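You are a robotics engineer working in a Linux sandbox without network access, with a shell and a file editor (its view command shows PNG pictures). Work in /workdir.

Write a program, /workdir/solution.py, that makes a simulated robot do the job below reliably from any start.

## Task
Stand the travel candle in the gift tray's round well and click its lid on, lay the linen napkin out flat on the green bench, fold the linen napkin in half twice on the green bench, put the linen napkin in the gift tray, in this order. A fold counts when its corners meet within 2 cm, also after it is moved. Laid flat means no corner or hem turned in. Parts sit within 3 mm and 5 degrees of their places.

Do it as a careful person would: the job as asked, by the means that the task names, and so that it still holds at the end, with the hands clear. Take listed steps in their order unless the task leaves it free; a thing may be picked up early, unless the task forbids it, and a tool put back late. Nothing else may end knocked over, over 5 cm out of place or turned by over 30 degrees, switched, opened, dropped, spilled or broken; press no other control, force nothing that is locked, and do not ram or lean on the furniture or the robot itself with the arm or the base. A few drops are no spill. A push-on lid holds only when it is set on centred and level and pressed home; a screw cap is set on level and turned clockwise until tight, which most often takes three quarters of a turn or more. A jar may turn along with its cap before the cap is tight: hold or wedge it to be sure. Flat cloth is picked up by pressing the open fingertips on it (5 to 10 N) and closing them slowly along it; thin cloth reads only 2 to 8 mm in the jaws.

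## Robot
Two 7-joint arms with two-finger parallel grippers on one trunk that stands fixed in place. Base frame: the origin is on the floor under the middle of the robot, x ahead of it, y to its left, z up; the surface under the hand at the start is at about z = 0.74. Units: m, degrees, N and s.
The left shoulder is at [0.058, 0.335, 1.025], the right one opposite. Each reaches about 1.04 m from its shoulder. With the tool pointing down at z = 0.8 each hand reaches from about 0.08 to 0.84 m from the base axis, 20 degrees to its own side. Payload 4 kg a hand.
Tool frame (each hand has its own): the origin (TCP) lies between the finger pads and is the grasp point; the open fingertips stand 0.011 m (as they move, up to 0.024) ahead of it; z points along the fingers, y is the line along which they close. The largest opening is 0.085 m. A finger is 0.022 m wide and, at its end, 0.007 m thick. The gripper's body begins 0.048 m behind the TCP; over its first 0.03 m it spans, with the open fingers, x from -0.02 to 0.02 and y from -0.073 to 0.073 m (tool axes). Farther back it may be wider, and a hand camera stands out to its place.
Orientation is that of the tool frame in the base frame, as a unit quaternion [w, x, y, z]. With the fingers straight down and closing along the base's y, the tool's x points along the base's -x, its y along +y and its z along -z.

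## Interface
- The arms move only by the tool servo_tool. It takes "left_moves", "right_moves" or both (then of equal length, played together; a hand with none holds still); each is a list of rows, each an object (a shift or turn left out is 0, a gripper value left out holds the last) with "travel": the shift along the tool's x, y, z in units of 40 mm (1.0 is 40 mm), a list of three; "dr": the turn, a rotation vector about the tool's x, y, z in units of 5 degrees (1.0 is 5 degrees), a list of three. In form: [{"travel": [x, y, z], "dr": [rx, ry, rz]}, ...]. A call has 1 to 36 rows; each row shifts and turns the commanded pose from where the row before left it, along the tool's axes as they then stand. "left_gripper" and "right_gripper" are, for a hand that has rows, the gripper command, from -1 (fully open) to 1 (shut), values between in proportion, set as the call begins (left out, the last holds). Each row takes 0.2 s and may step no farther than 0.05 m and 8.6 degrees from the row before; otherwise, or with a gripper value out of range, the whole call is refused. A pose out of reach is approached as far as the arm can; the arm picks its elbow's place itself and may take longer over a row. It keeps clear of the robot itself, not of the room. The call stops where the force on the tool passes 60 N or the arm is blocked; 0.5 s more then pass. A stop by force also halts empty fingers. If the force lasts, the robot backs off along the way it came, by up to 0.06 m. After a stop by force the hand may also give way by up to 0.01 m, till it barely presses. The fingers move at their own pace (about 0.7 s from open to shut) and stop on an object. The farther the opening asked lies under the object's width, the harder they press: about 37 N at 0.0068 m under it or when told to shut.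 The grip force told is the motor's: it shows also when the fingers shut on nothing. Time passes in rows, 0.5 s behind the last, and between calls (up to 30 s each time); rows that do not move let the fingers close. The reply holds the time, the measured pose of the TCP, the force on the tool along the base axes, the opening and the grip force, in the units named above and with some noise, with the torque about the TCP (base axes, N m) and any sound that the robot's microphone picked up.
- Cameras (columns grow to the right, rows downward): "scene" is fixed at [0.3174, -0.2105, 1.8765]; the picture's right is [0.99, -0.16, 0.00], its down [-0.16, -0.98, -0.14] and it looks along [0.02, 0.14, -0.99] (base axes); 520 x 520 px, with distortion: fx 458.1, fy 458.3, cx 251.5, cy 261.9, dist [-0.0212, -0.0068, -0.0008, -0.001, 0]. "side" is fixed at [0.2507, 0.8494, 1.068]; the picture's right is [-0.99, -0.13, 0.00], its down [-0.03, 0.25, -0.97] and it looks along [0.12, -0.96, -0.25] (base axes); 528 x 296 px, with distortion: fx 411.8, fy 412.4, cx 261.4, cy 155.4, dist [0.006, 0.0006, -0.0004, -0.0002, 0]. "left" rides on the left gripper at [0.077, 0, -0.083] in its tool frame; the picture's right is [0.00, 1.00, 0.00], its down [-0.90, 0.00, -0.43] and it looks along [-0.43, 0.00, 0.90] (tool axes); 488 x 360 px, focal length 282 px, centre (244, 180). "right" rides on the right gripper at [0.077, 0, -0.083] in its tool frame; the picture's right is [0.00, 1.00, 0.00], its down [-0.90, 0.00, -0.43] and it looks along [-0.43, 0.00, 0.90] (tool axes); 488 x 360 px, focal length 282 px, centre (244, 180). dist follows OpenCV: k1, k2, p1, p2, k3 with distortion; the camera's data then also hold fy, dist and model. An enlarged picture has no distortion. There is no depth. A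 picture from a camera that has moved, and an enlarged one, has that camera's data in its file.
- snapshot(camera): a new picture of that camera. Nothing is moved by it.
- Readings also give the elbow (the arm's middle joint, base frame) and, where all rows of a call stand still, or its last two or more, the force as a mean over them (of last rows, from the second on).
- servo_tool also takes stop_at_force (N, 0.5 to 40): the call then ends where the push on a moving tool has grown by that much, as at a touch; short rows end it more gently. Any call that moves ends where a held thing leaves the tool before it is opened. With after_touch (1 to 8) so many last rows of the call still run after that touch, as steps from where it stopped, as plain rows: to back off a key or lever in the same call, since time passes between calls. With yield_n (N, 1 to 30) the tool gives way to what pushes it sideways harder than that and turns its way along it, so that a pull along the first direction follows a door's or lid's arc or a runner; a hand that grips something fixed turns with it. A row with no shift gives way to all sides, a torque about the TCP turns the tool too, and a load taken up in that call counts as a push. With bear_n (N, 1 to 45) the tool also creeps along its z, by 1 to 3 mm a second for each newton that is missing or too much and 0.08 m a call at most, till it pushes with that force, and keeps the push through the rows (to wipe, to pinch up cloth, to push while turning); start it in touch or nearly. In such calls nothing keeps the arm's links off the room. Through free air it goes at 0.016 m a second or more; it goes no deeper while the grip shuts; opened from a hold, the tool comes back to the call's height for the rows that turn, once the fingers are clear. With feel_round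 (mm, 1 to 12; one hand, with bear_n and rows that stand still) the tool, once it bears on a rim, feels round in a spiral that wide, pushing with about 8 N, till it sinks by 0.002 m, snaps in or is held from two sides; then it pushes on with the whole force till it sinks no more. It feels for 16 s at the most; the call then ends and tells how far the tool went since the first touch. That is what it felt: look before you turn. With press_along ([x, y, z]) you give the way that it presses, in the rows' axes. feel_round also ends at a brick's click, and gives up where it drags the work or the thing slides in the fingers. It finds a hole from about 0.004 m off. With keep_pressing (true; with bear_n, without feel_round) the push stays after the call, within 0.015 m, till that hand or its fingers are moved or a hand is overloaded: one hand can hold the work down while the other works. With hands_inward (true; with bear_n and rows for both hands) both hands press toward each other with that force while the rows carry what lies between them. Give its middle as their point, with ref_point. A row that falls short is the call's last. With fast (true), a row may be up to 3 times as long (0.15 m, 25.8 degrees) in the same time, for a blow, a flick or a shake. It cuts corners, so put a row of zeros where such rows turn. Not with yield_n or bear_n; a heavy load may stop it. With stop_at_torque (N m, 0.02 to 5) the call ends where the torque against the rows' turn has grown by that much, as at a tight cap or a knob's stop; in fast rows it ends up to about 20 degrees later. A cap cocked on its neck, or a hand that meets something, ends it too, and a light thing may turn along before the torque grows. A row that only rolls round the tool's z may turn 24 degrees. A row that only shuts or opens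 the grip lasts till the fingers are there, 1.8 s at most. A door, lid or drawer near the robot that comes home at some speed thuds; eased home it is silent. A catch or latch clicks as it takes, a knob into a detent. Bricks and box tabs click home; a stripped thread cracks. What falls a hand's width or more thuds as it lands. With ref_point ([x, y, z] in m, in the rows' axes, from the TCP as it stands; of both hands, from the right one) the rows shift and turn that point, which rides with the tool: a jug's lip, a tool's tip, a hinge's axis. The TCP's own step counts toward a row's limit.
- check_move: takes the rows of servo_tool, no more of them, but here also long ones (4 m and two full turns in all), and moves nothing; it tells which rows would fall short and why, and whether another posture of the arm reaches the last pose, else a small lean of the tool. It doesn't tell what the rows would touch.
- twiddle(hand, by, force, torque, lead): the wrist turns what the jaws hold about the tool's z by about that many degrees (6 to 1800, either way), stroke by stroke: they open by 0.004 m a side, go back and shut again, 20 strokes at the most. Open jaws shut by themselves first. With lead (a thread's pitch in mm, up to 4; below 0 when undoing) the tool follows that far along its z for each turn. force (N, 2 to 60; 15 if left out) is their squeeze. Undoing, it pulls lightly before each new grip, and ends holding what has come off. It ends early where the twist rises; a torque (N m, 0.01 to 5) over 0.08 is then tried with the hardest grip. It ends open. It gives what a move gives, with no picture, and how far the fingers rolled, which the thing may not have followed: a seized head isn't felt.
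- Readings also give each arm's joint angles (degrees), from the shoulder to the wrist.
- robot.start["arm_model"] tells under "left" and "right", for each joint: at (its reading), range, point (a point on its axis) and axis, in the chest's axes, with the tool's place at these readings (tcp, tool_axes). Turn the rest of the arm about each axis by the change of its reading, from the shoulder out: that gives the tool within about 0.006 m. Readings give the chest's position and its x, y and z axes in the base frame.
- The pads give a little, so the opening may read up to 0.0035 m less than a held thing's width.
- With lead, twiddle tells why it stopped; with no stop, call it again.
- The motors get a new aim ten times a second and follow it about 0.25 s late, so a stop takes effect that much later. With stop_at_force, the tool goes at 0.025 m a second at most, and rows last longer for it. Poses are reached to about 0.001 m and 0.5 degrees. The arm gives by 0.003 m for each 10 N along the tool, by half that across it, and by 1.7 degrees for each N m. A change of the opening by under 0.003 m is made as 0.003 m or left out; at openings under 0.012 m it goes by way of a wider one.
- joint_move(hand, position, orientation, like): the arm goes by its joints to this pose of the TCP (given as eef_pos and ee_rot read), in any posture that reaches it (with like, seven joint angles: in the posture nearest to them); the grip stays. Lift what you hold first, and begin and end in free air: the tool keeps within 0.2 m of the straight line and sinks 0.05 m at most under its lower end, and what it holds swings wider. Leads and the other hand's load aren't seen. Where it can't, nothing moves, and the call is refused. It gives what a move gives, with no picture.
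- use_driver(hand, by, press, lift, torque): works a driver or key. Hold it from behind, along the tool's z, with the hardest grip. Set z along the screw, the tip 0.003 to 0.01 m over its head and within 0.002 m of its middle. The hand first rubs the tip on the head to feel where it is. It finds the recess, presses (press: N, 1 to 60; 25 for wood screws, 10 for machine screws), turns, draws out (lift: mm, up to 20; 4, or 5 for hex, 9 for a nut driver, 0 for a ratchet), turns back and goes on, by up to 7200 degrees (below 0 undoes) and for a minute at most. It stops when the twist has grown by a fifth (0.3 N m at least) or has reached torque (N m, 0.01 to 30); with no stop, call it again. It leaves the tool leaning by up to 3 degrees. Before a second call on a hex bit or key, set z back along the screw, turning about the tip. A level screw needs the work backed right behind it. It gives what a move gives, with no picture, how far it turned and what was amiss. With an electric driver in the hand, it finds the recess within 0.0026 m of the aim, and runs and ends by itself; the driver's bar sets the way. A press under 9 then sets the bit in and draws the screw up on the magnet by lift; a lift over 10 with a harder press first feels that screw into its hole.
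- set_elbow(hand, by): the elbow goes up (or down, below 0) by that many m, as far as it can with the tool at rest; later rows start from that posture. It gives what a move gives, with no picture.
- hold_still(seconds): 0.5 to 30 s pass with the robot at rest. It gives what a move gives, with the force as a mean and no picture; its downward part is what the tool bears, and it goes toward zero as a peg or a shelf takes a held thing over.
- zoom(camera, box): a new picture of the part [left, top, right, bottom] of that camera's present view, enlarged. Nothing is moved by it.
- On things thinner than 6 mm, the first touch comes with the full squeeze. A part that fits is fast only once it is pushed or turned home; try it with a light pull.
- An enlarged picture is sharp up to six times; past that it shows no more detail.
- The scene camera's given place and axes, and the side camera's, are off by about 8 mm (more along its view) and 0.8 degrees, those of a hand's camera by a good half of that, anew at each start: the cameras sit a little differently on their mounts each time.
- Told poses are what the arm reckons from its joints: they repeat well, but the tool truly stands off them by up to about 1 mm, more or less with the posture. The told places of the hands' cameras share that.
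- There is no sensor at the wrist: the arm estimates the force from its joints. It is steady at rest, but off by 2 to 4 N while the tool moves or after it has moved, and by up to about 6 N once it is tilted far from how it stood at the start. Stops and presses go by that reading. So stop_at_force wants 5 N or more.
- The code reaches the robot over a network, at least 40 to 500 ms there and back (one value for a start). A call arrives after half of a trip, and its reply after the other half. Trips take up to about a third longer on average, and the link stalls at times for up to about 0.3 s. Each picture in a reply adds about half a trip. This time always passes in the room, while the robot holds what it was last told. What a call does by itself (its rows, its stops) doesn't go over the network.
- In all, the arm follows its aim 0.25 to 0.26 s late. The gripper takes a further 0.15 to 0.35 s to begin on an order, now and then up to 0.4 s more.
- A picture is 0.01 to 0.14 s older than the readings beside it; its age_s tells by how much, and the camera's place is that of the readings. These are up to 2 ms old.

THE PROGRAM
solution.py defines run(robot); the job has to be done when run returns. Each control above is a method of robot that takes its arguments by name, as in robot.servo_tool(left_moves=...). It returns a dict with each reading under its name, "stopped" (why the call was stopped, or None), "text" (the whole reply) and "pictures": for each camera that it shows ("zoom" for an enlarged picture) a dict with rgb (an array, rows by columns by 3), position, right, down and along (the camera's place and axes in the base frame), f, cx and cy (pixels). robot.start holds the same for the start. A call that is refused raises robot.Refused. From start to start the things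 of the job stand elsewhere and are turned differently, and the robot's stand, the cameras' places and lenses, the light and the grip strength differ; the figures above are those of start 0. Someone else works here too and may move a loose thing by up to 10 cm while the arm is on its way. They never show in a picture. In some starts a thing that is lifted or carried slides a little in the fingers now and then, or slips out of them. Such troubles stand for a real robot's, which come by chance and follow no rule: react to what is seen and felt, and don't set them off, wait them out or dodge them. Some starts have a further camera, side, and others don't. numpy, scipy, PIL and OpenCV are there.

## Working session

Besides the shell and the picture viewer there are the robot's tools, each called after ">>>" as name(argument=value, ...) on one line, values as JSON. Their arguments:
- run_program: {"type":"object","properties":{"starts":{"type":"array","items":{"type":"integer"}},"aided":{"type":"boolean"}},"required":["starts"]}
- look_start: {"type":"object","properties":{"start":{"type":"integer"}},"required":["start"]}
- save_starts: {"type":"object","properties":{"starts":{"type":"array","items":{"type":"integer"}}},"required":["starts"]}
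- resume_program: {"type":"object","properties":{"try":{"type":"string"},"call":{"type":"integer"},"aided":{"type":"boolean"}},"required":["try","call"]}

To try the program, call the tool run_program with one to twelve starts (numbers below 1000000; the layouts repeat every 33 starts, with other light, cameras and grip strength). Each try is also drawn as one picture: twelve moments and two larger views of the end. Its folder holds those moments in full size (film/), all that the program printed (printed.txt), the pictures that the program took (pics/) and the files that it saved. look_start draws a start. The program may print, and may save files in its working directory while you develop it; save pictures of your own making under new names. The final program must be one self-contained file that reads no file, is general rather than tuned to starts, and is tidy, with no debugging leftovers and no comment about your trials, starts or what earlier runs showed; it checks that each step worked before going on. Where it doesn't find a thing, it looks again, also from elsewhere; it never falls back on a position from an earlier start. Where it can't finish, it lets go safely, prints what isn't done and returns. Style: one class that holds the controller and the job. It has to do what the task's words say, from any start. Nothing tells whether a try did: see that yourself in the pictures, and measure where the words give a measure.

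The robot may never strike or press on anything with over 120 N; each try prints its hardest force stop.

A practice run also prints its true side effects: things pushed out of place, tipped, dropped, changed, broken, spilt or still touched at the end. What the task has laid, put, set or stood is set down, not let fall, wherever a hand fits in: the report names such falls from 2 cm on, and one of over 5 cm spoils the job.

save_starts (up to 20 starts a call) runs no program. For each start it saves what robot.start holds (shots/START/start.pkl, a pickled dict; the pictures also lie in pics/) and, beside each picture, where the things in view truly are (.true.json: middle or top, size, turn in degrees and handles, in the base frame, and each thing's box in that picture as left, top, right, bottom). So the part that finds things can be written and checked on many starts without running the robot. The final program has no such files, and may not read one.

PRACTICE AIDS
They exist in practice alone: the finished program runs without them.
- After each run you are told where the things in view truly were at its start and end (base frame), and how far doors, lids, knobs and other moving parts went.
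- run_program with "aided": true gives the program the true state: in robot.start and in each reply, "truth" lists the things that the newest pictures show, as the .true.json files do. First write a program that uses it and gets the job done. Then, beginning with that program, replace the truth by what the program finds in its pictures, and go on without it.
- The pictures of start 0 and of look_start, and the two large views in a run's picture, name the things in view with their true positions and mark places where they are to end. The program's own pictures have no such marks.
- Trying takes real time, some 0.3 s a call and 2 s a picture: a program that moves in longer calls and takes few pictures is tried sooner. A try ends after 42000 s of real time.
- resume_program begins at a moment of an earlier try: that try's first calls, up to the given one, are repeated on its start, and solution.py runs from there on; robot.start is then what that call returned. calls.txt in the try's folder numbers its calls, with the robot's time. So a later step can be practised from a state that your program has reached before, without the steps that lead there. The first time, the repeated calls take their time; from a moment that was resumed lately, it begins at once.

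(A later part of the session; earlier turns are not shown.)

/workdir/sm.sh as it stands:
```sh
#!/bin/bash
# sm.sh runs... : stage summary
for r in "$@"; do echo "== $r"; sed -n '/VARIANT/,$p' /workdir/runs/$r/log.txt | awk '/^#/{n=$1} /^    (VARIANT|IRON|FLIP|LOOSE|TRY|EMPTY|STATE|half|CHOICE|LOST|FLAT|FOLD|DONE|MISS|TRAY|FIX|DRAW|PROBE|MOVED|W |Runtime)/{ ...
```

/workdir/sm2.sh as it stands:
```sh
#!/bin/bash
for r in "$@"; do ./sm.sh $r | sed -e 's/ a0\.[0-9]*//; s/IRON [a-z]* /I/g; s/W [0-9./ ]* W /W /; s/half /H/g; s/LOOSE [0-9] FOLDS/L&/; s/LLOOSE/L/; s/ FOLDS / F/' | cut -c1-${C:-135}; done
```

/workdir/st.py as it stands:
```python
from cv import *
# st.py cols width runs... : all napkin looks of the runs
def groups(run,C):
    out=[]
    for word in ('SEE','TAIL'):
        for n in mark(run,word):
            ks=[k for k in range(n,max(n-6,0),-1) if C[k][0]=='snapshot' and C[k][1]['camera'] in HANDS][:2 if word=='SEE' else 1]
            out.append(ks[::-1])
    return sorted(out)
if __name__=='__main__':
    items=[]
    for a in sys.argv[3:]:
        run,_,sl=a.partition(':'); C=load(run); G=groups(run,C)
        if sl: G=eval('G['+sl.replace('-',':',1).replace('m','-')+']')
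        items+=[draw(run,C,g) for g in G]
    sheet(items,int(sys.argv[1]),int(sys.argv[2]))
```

View /workdir/v/m.png

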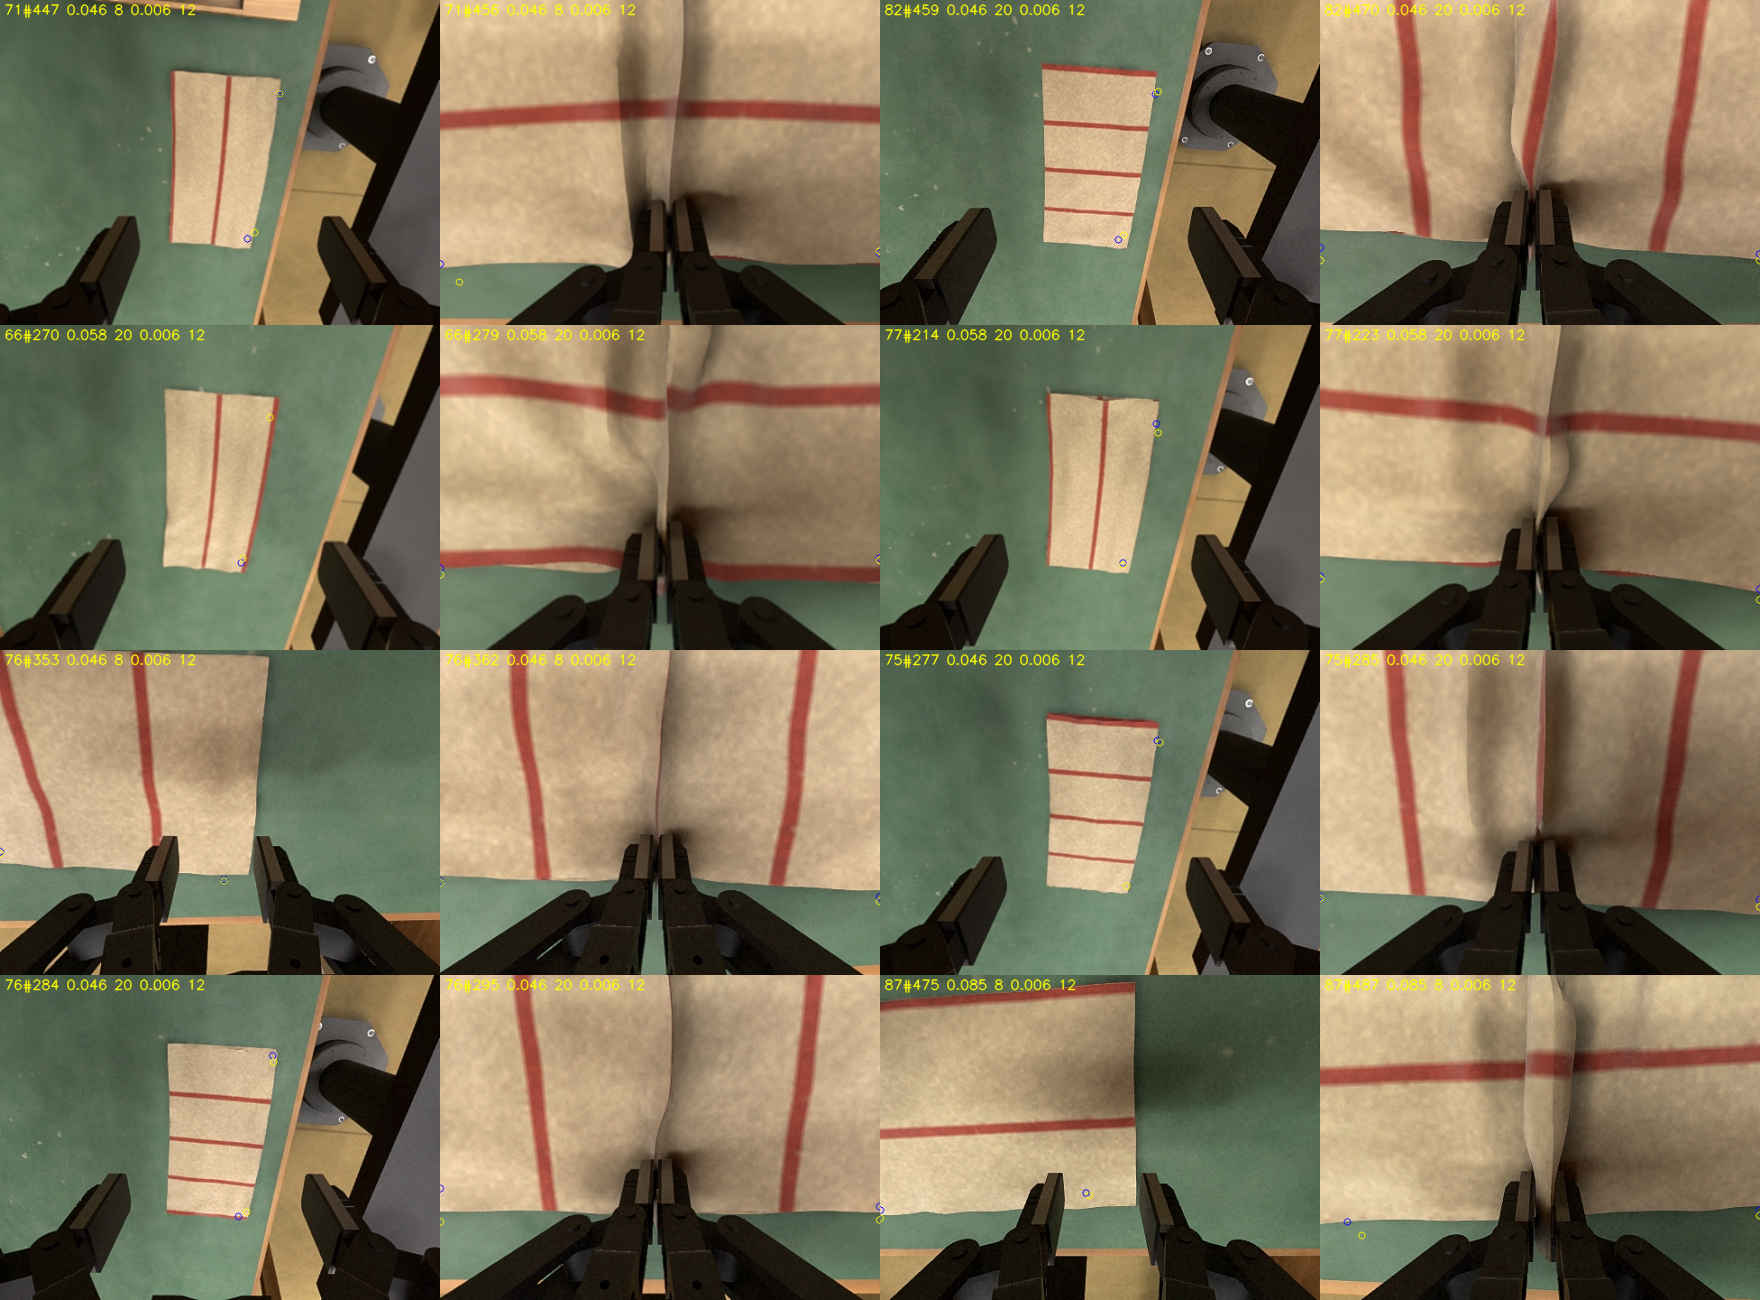

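```bash
cd /workdir && for r in runs/020*; do awk -v r=${r#runs/020_} '/^    TRY/{v=$2" "$3" "$5} /^    W /{w=$0} /^    FLAT|^    SPOILT/{v=""} /^    EMPTY/{print v "|" r w}' $r/log.txt; done | sort | cut -c1-80; grep -n "stopped\|60 N\|blocked" runs/020_start77/log.txt | cut -c1-330 | head -3; C=110 ./sm2.sh 020_start69 020_start74 | sed -e 's/(np.int64(\([-0-9]*\)),/(\1,/; s/W .* H/H/' | head -64; python st.py 6 300 020_start69:3-15 020_start74:6-18
```

```text
0.046 35 12|start66    W again 3.5/8 85.0/4
0.046 35 12|start72    W again 85.1/4 86.0/4
0.046 35 12|start75    W 6.3/26 73.9/11
0.046 35 12|start76    W again 2.8/26 86.8/4
0.046 35 12|start77    W again 3.2/27 85.2/5
0.046 35 12|start77    W again 8.0/13 86.0/5
0.046 35 12|start79    W again 85.1/3 3.2/27
0.046 35 12|start82    W again 85.6/4 87.6/4
0.046 35 12|start87    W again 87.1/5 87.7/5
0.046 35 12|start93    W again 3.0/22 88.1/4
0.046 35 12|start93    W again 88.1/3 88.1/0
0.058 20 12|start77    W again 6.8/7 85.2/5
0.058 20 12|start87    W again 87.7/4 6.8/8
0.085 20 12|start66    W again 84.2/4 84.6/4
0.085 20 12|start72    W again 85.1/4 86.5/4
0.085 20 12|start75    W 73.3/11 73.5/11
0.085 20 12|start76    W again 85.2/3 7.2/12
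0.085 20 12|start77    W again 85.2/4 85.2/4
0.085 20 12|start79    W again 85.1/3 86.5/4
0.085 20 12|start82    W again 6.0/26 86.0/4
0.085 20 12|start93    W again 84.7/4 85.5/4
0.085 20 12|start93    W again 84.7/4 85.5/4
final  |start79    W again 7.6/7 86.7/4
final  |start93    W again 1.9/22 85.8/4
|start71    W 0.0/33 3.2/19
|start71    W 2.0/44 0.0/36
|start74    W again 0.0/6 2.4/15
|start77    W 2.0/27 0.0/22
44:#41 servo_tool {'right_moves': 15, 'stop_at_force': 6} real 7 t=99.1 | r [0.3878, -0.434, 0.7917] F[-1.3, 0.5, -1.6] w0.0488 g26.1 || stopped in row 14 (right hand): the force on the tool changed by as much as was asked; the commanded pose now lies on the row's line, as far along as the tool got
68:#64 servo_tool {'right_moves': 12, 'stop_at_force': 6} real 6 t=138.0 | r [0.389, -0.433, 0.808] F[0.6, 1.0, -1.8] w0.0541 g26.4 || stopped in row 6 (right hand): the force on the tool changed by as much as was asked; the commanded pose now lies on the row's line, as far along as the tool got
70:#66 servo_tool {'right_moves': 13, 'stop_at_force': 6} real 10 t=142.2 | r [0.3895, -0.4348, 0.7998] F[-1.4, 0.6, -0.6] w0.0541 g26.5 || stopped in row 10 (right hand): the force on the tool changed by as much as was asked; the commanded pose now lies on the row's line, as far along as the tool got
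== 020_start69
VARIANT .308
 #93 [159,211] h80 .21 top64 [112,113,32]  C (0,F) H.0886 
 #113 [249,274] h71 .41 top36 [120] C (0,T) H.0927 
 #133 [262,280] h47 .58 top47 C (-1,T) H.1232 
 #155 [282,294] h34 .63 top36 C (1,F) H.156 
 #180 [335,337] h36 .9 top31 C (-1,T) H.1571 
 #205 [306,337] h22 .85 top26 DRAW 2 
 #217 [308,339] h13 .9 top14 DRAW 0 
 #229 [317,340] h7 .94 top13 C (-1,F) H.1577 
 #252 [312,338] h17 .91 top23 DRAW 2 
 #264 [320,341] h8 .94 top12 DRAW 0 
 #276 [322,340] h6 .96 top11 C (-1,F) H.159 
 #299 [316,340] h21 .9 top25 DRAW 2 
 #311 [320,341] h6 .95 top10 DRAW 0 
 #323 [321,340] h5 .95 top10 C (-1,F) H.1596 
 #346 [315,340] h19 .9 top24 DRAW 2 
 #358 [322,341] h8 .93 top10 DRAW 0 
 #370 [322,341] h7 .95 top9 C (-1,F) H.1601 
 #393 [316,341] h23 .9 top25 DRAW 2 
 #405 [322,341] h8 .94 top10 DRAW 0 
 #417 [323,341] h5 .96 top9 C (-1,F) H.1597 
 #440 [316,341] h6 .93 top13 DRAW 2 
 #452 [322,341] h6 .93 top10 DRAW 0 
 #464 [323,341] h6 .95 top9 C (-1,F) H.1605 
 #487 [318,340] h19 .9 top23 DRAW 2 
 #499 [322,341] h6 .93 top10 DRAW 0 
 #511 [323,341] h6 .95 top9 C (-1,F) H.1601 
 #534 [316,341] h5 .93 top13 DRAW 2 
 #546 [323,341] h7 .94 top10 DRAW 0 
 #558 [323,341] h6 .96 top9 C (-1,F) H.1586 
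 #581 [313,341] h24 .89 top28 DRAW 2 
 #593 [322,341] h10 .94 top10 DRAW 0 
 #605 [323,341] h7 .96 top9 C (-1,F) H.1589 
 #628 [318,341] h17 .93 top21 
== 020_start74
VARIANT .258
 #95 [147,205] h61 .19 top80 [123,133,31]  C (0,F) H.1108 
 #121 [210,286] h96 .36 top38 [96] C (0,F) H.0844 
 #143 [222,236] h56 .33 top50 [59] C (0,T) W 5.6/2 4.4/4 W again .0/6 2.4/15 EMPTY 
 #160 [217,239] h62 .33 top54 [64] C (0,F) H.1545 
 #186 [110,338] h47 .26 top46 [74,50] C (0,F) H.1466 
 #207 [233,351] h118 .49 top38 [46] C (-1,F) H.197 
 #233 [286,323] h178 .5 top34 [135] C (-1,F) H.1552 
 #258 [330,340] h49 .92 top22 C (1,T) H.1591 
 #283 [336,339] h15 1.0 top11 DRAW 0 
 #295 [337,340] h15 .98 top9 I.0147 
 #306 [337,342] h17 .98 top9 C (1,F) H.1516 
 #331 [337,340] h15 .99 top9 DRAW 0 
 #343 [339,339] h15 .98 top7 I.0085 I.0153 
 #359 [339,339] h15 .98 top7 C (1,F) H.1517 
 #384 [337,341] h16 1.0 top8 DRAW 0 
 #396 [338,340] h16 1.0 top8 I.0164 
 #407 [338,339] h16 1.0 top8 C (1,F) H.1524 
 #432 [338,340] h15 1.0 top8 DRAW 0 
 #444 [338,340] h16 1.0 top8 I.0162 
 #455 [338,339] h17 1.0 top9 C (1,F) H.1503 
 #478 [336,340] h48 .93 top23 C (1,F) H.1496 
 #501 [337,339] h37 .95 top17 C (-1,T) H.1582 
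 #526 [327,345] h25 .95 top25 C (1,T) H.1529 
 #549 [339,340] h15 1.0 top9 
```

View /workdir/v/m.png

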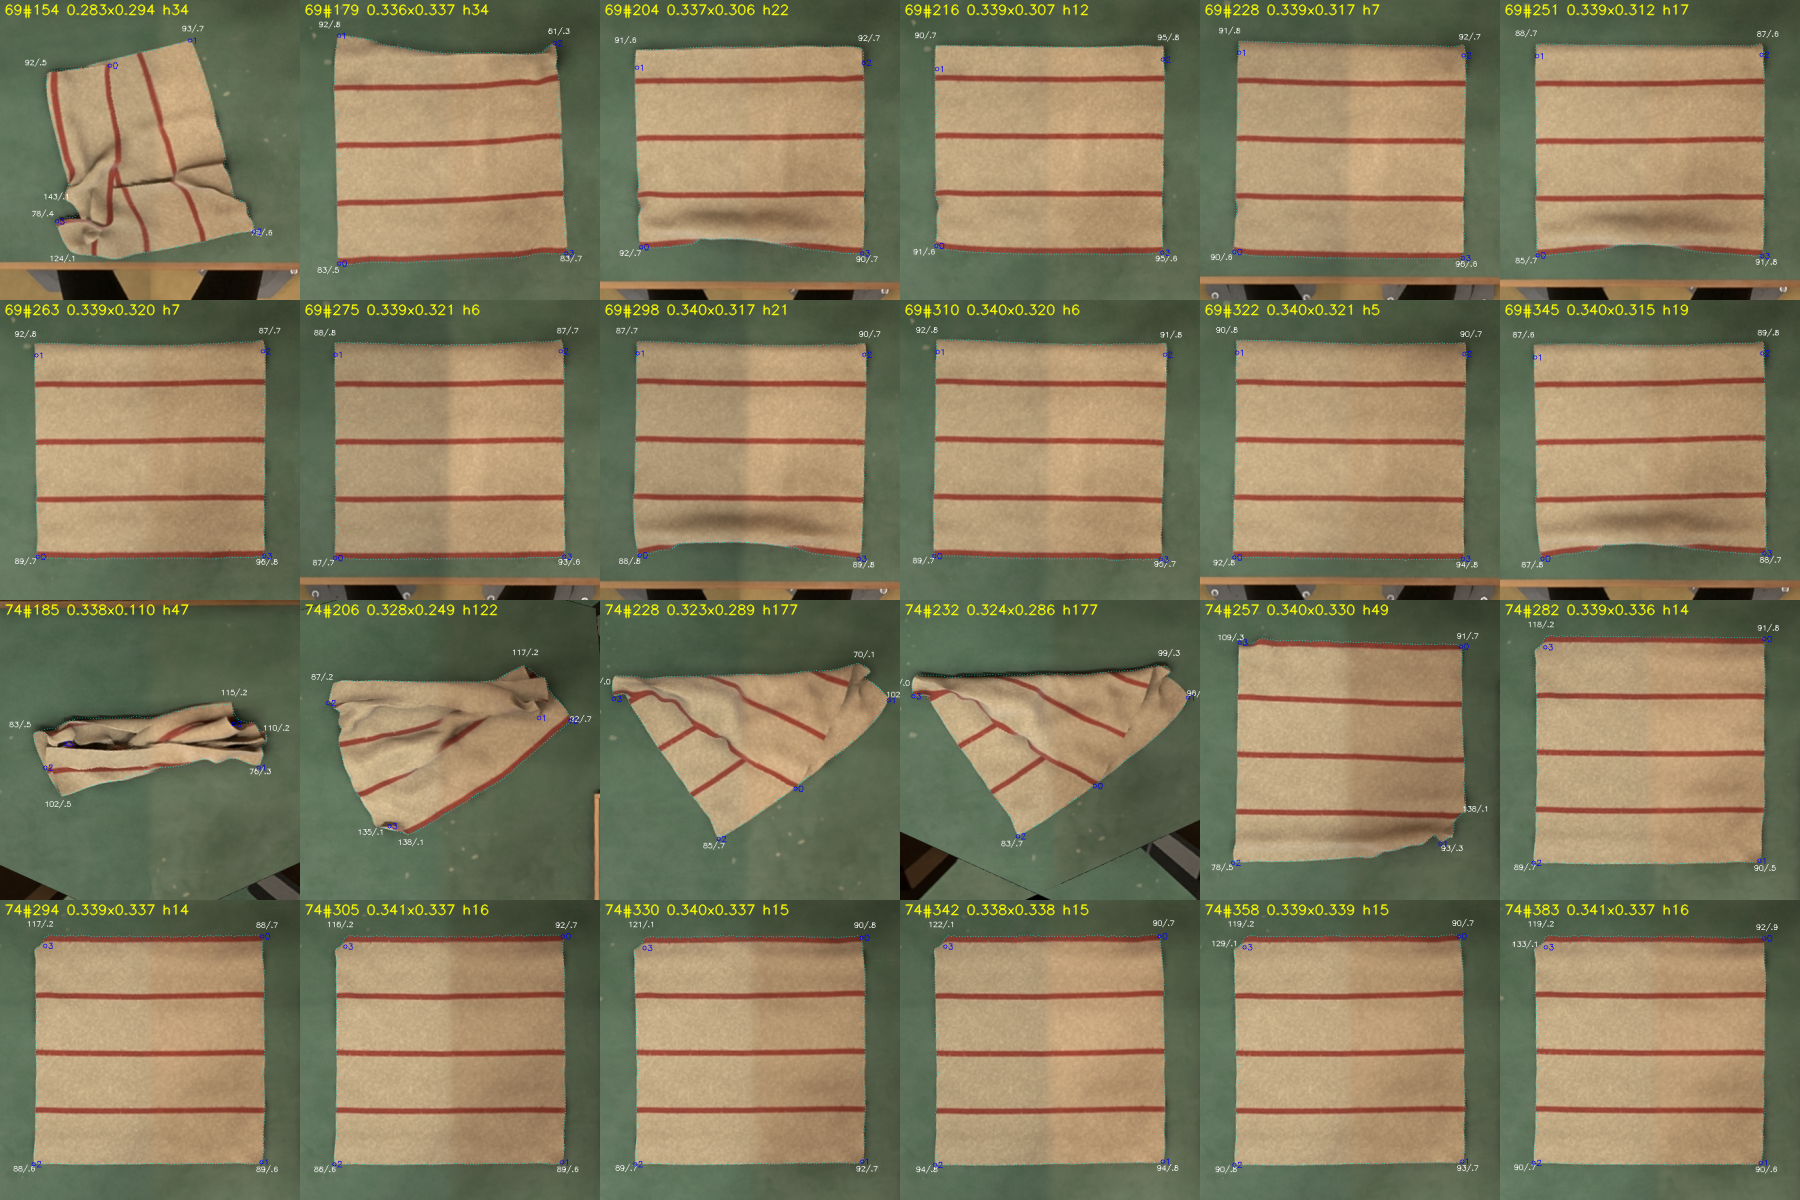

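```bash
cd /workdir && grep -n "passes\|force on the tool pass\|overload\|70" runs/020_start77/log.txt | grep "||" | grep -v "changed by" | cut -c1-300 | head -3; cat > an18.py <<'E'
# near-flat states: each true corner's shortfall from its place, and which corners were held next
import re,glob,sys,numpy as np,ast
for f in sorted(sum([glob.glob(f'runs/{a}*/log.txt') for a in sys.argv[1:]],[])):
    out=[]; pos={}
    for l in open(f):
        m=re.search(r'nap (\[\[.*?\]\]) open',l)
        if m: c=np.array(ast.literal_eval(m[1]))
        for h,p in re.findall(r'\| ([lr]) (\[.*?\]) F',l): pos[h]=np.array(ast.literal_eval(p))
        m=re.match(r'\s+STATE \[(\d+), (\d+)\] h(\d+) \S+ (\S+)',l)
        if m:
            if float(m[4])>.8:
                d=[2*.334-np.linalg.norm(c[i,:2]-c[i-1,:2])-np.linalg.norm(c[i,:2]-c[(i+1)%4,:2]) for i in range(4)]
                out.append('%sh%s(%s)'%(m[1],m[3],','.join('%d'%(x*1e3) if x>.012 else '' for x in d)))
            else: out.append('.')
        if 'CHOICE' in l: way=re.search(r'int64\((.*?)\)',l); way=way[1] if way else 's'; ch=1
        if l.startswith('    W ') and 'again' not in l and locals().get('ch'):
            ch=0; out.append('\n   [%s:%s]'%(way,''.join(str(np.linalg.norm(c[:,:2]-pos[h][:2],axis=1).argmin()) for h in 'lr')) if out and out[-1]!='.' else '')
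        if l.startswith('    DRAW'): out.append('D'+l.split()[1])
        if l.startswith('    IRON') and out[-1]!='I': out.append('I')
        if 'FLAT ' in l: out.append('FLAT')
    print(f[5:16],re.sub(r'(\. +)+','. ',' '.join(out)))
E
python an18.py 020_start74 020_start71 020_start87 020_start75 019_start1/ 019_start25 | cut -c1-170; python an18.py 019_start1 2>/dev/null | head -12 | cut -c1-150
```

```text
348:#273 servo_tool {'left_moves': 3, 'right_moves': 3} real 13 t=628.4 | l [0.4703, 0.159, 0.8314] F[0.2, 0.5, -0.8] w0.0396 g0.1 | r [0.4561, -0.123, 0.8305] F[-0.1, 0.7, -1.2] w0.0396 g0.0 || stopped in row 3 (left hand): the held thing left the tool; the commanded pose is now the measured one
599:#457 servo_tool {'left_moves': 3, 'right_moves': 3, 'left_gripper': 0.059, 'right_gripper': 0.059} real 3 t=1024.2 | l [0.5727, 0.0165, 0.8161] F[3.3, -2.0, -0.7] w0.0405 g0.0 | r [0.4434, 0.0033, 0.818] F[0.2, -0.5, -2.1] w0.0396 g0.1 || stops so far: 1, the hardest at 70 N / stopped in row 3 (
600:#458 servo_tool {'left_moves': 9, 'right_moves': 9} real 6 t=1026.8 | l [0.5145, 0.0752, 0.7708] F[18.2, -14.1, -4.2] w0.0405 g0.1 | r [0.4648, -0.0396, 0.7679] F[-18.8, 15.2, 2.3] w0.0405 g1.7 || stops so far: 1, the hardest at 70 N
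019_start25 . 331h66(93,,24,111) 
   [-1:01] 320h43(68,65,45,49) 
   [1:21] 331h31(28,49,31,) D-1 338h23(14,26,,) I 336h17(13,18,12,) 
   [-1:30] 328h26(34,40,13,) D1 337h20(17,20,,) I 334h19(17,19,,) 
   [-1:30] 331h31(34,23,,20) 
   [1:32] 338h10(,,,) D-1 339h6(,,,) FLAT . .
020_start71 . 329h21(15,36,57,36) D0 336h12(,19,20,) I 335h12(,,14,) FLAT . 305h35(39,59,71,50) 
   [1:30] 338h11(,,,) D0 338h5(,,,) . 328h23(24,13,27,38) D2 335h12(,,,15)
020_start74 . 330h49(51,70,37,18) 
   [1:30] 336h15(19,,18,28) D0 337h15(16,,,27) I 337h17(15,,12,27) 
   [1:30] 337h15(19,,15,30) D0 339h15(21,,,31) I 339h15(21,,12,32) 
   [1:30] 337h16(16,,16,29) D0 338h16(17,,12,31) I 338h16(17,,12,31) 
   [1:30] 338h15(21,,18,34) D0 338h16(19,,14,34) I 338h17(19,,15,35) 
   [1:30] 336h48(23,,52,77) 
   [1:30] 337h37(20,,44,63) 
   [-1:21] 327h25(26,18,33,40) 
   [1:30] 339h15(13,,15,26)
020_start75 . 325h12(25,27,21,19) D2 337h8(,,,) FLAT . 338h9(,,,) D2 340h6(,,,) . .
020_start87 . 336h23(,32,35,13) D0 338h22(,33,35,) D1 337h20(,33,40,) I 334h17(,37,38,12) 
   [-1:30] 338h7(,,,) FLAT . 334h19(,,15,16) D2 338h10(,,,) . .
019_start1/ . 318h26(57,85,66,37) D1 338h29(30,61,30,) I 339h29(30,61,30,) 
   [1:23] 315h12(29,27,51,53) D-1 339h15(,,17,17) I 337h22(,,24,34) 
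   [1:30] 331h16(22,13,36,45) D-1 337h23(15,,33,43) 
   [-1:21] 335h22(16,,32,36) 
   [1:30] 329h23(42,30,28,39) D-1 337h23(22,,,28) I 338h15(,,,17) 
   [1:01] 338h18(13,13,,) D-1 340h16(,,,) I 340h14(,,,) 
   [1:30] 333h17(21,,,22) D-1 338h17(12,,,12) I 338h16(,,,) 
   [1:30] 325h35(68,47,,28) 
   [-1:21] 339h16(12,,,13) D1 340h9(,,,) FLAT . 332h31(133,83,51,101) 
   [-1:21] 306h32(151,136,80,95)
019_start14 . 335h17(14,15,,) D1 337h9(,,,) FLAT . 318h27(39,57,66,48) 
   [1:30] 326h24(57,43,27,41) D-1 334h15(27,,15,33) I 334h14(19,14,15,20) 
```

```bash
cd /workdir && cat > an19.py <<'E'
import re,glob,sys,numpy as np,ast,collections
T=collections.defaultdict(list); Q=collections.defaultdict(list)
for f in sorted(sum([glob.glob(f'runs/{a}*/log.txt') for a in sys.argv[1:]],[])):
    pos={}; prev=None; st=None; ch=0
    def close(flat):
        global prev
        if prev and st is not None:
            way,held,d0,rot,op=prev; i=d0.argmax()
            if op>.93:
                Q[way,rot].append(flat)
                if d0[i]>.022: T[way,'held' if i in held else 'free'].append('%d>%s'%(d0[i]*1e3,'%d%s'%(st[0][i]*1e3,'*' if st[0].argmax()==i and st[0][i]>.02 else '') if st[1]>.8 else 'x'))
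            elif op>.8: Q[way,rot,'mid'].append(flat)
        prev=None
    for l in open(f):
        m=re.search(r'nap (\[\[.*?\]\]) open',l)
        if m: c=np.array(ast.literal_eval(m[1]))
        for h,p in re.findall(r'\| ([lr]) (\[.*?\]) F',l): pos[h]=np.array(ast.literal_eval(p))
        m=re.match(r'\s+STATE \[(\d+), (\d+)\] h(\d+) \S+ (\S+)',l)
        if m: st=(np.array([2*.334-np.linalg.norm(c[i,:2]-c[i-1,:2])-np.linalg.norm(c[i,:2]-c[(i+1)%4,:2]) for i in range(4)]),float(m[4]))
        if 'FLAT ' in l: close(1)
        if 'CHOICE' in l: close(0); way=re.search(r'int64\((.*?)\)',l); way=way[1] if way else 's'; ch=1
        if l.startswith('    W ') and ch:
            ch=0; v=pos['l']-pos['r']; prev=(way,[np.linalg.norm(c[:,:2]-pos[h][:2],axis=1).argmin() for h in 'lr'],st[0],'rot' if abs(v[0])>abs(v[1]) else 'straight',st[1])
for k,v in T.items(): print(k,*v)
for k,v in sorted(Q.items()): print(k,sum(v),'/',len(v))
E
python an19.py 017 019 020
```

```text
('s', 'free') 49>64
('s', 'held') 36>96* 36>x
('1', 'free') 61>1 35>-1 47>56* 83>0
('1', 'held') 34>43* 36>17 48>60* 32>0 27>32* 32>31* 31>35* 35>77*
('-1', 'free') 43>36* 40>3 60>x 58>82 44>37* 37>32 32>30 30>30* 30>30* 30>30* 30>30* 30>31* 63>9 63>40* 38>2
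('-1', 'rot', 'mid') 0 / 1
('-1', 'straight') 2 / 17
('-1', 'straight', 'mid') 3 / 18
('1', 'rot') 1 / 5
('1', 'rot', 'mid') 4 / 14
('1', 'straight') 5 / 13
('1', 'straight', 'mid') 4 / 17
('s', 'rot') 0 / 3
('s', 'rot', 'mid') 2 / 5
('s', 'straight') 1 / 2
('s', 'straight', 'mid') 4 / 9
```

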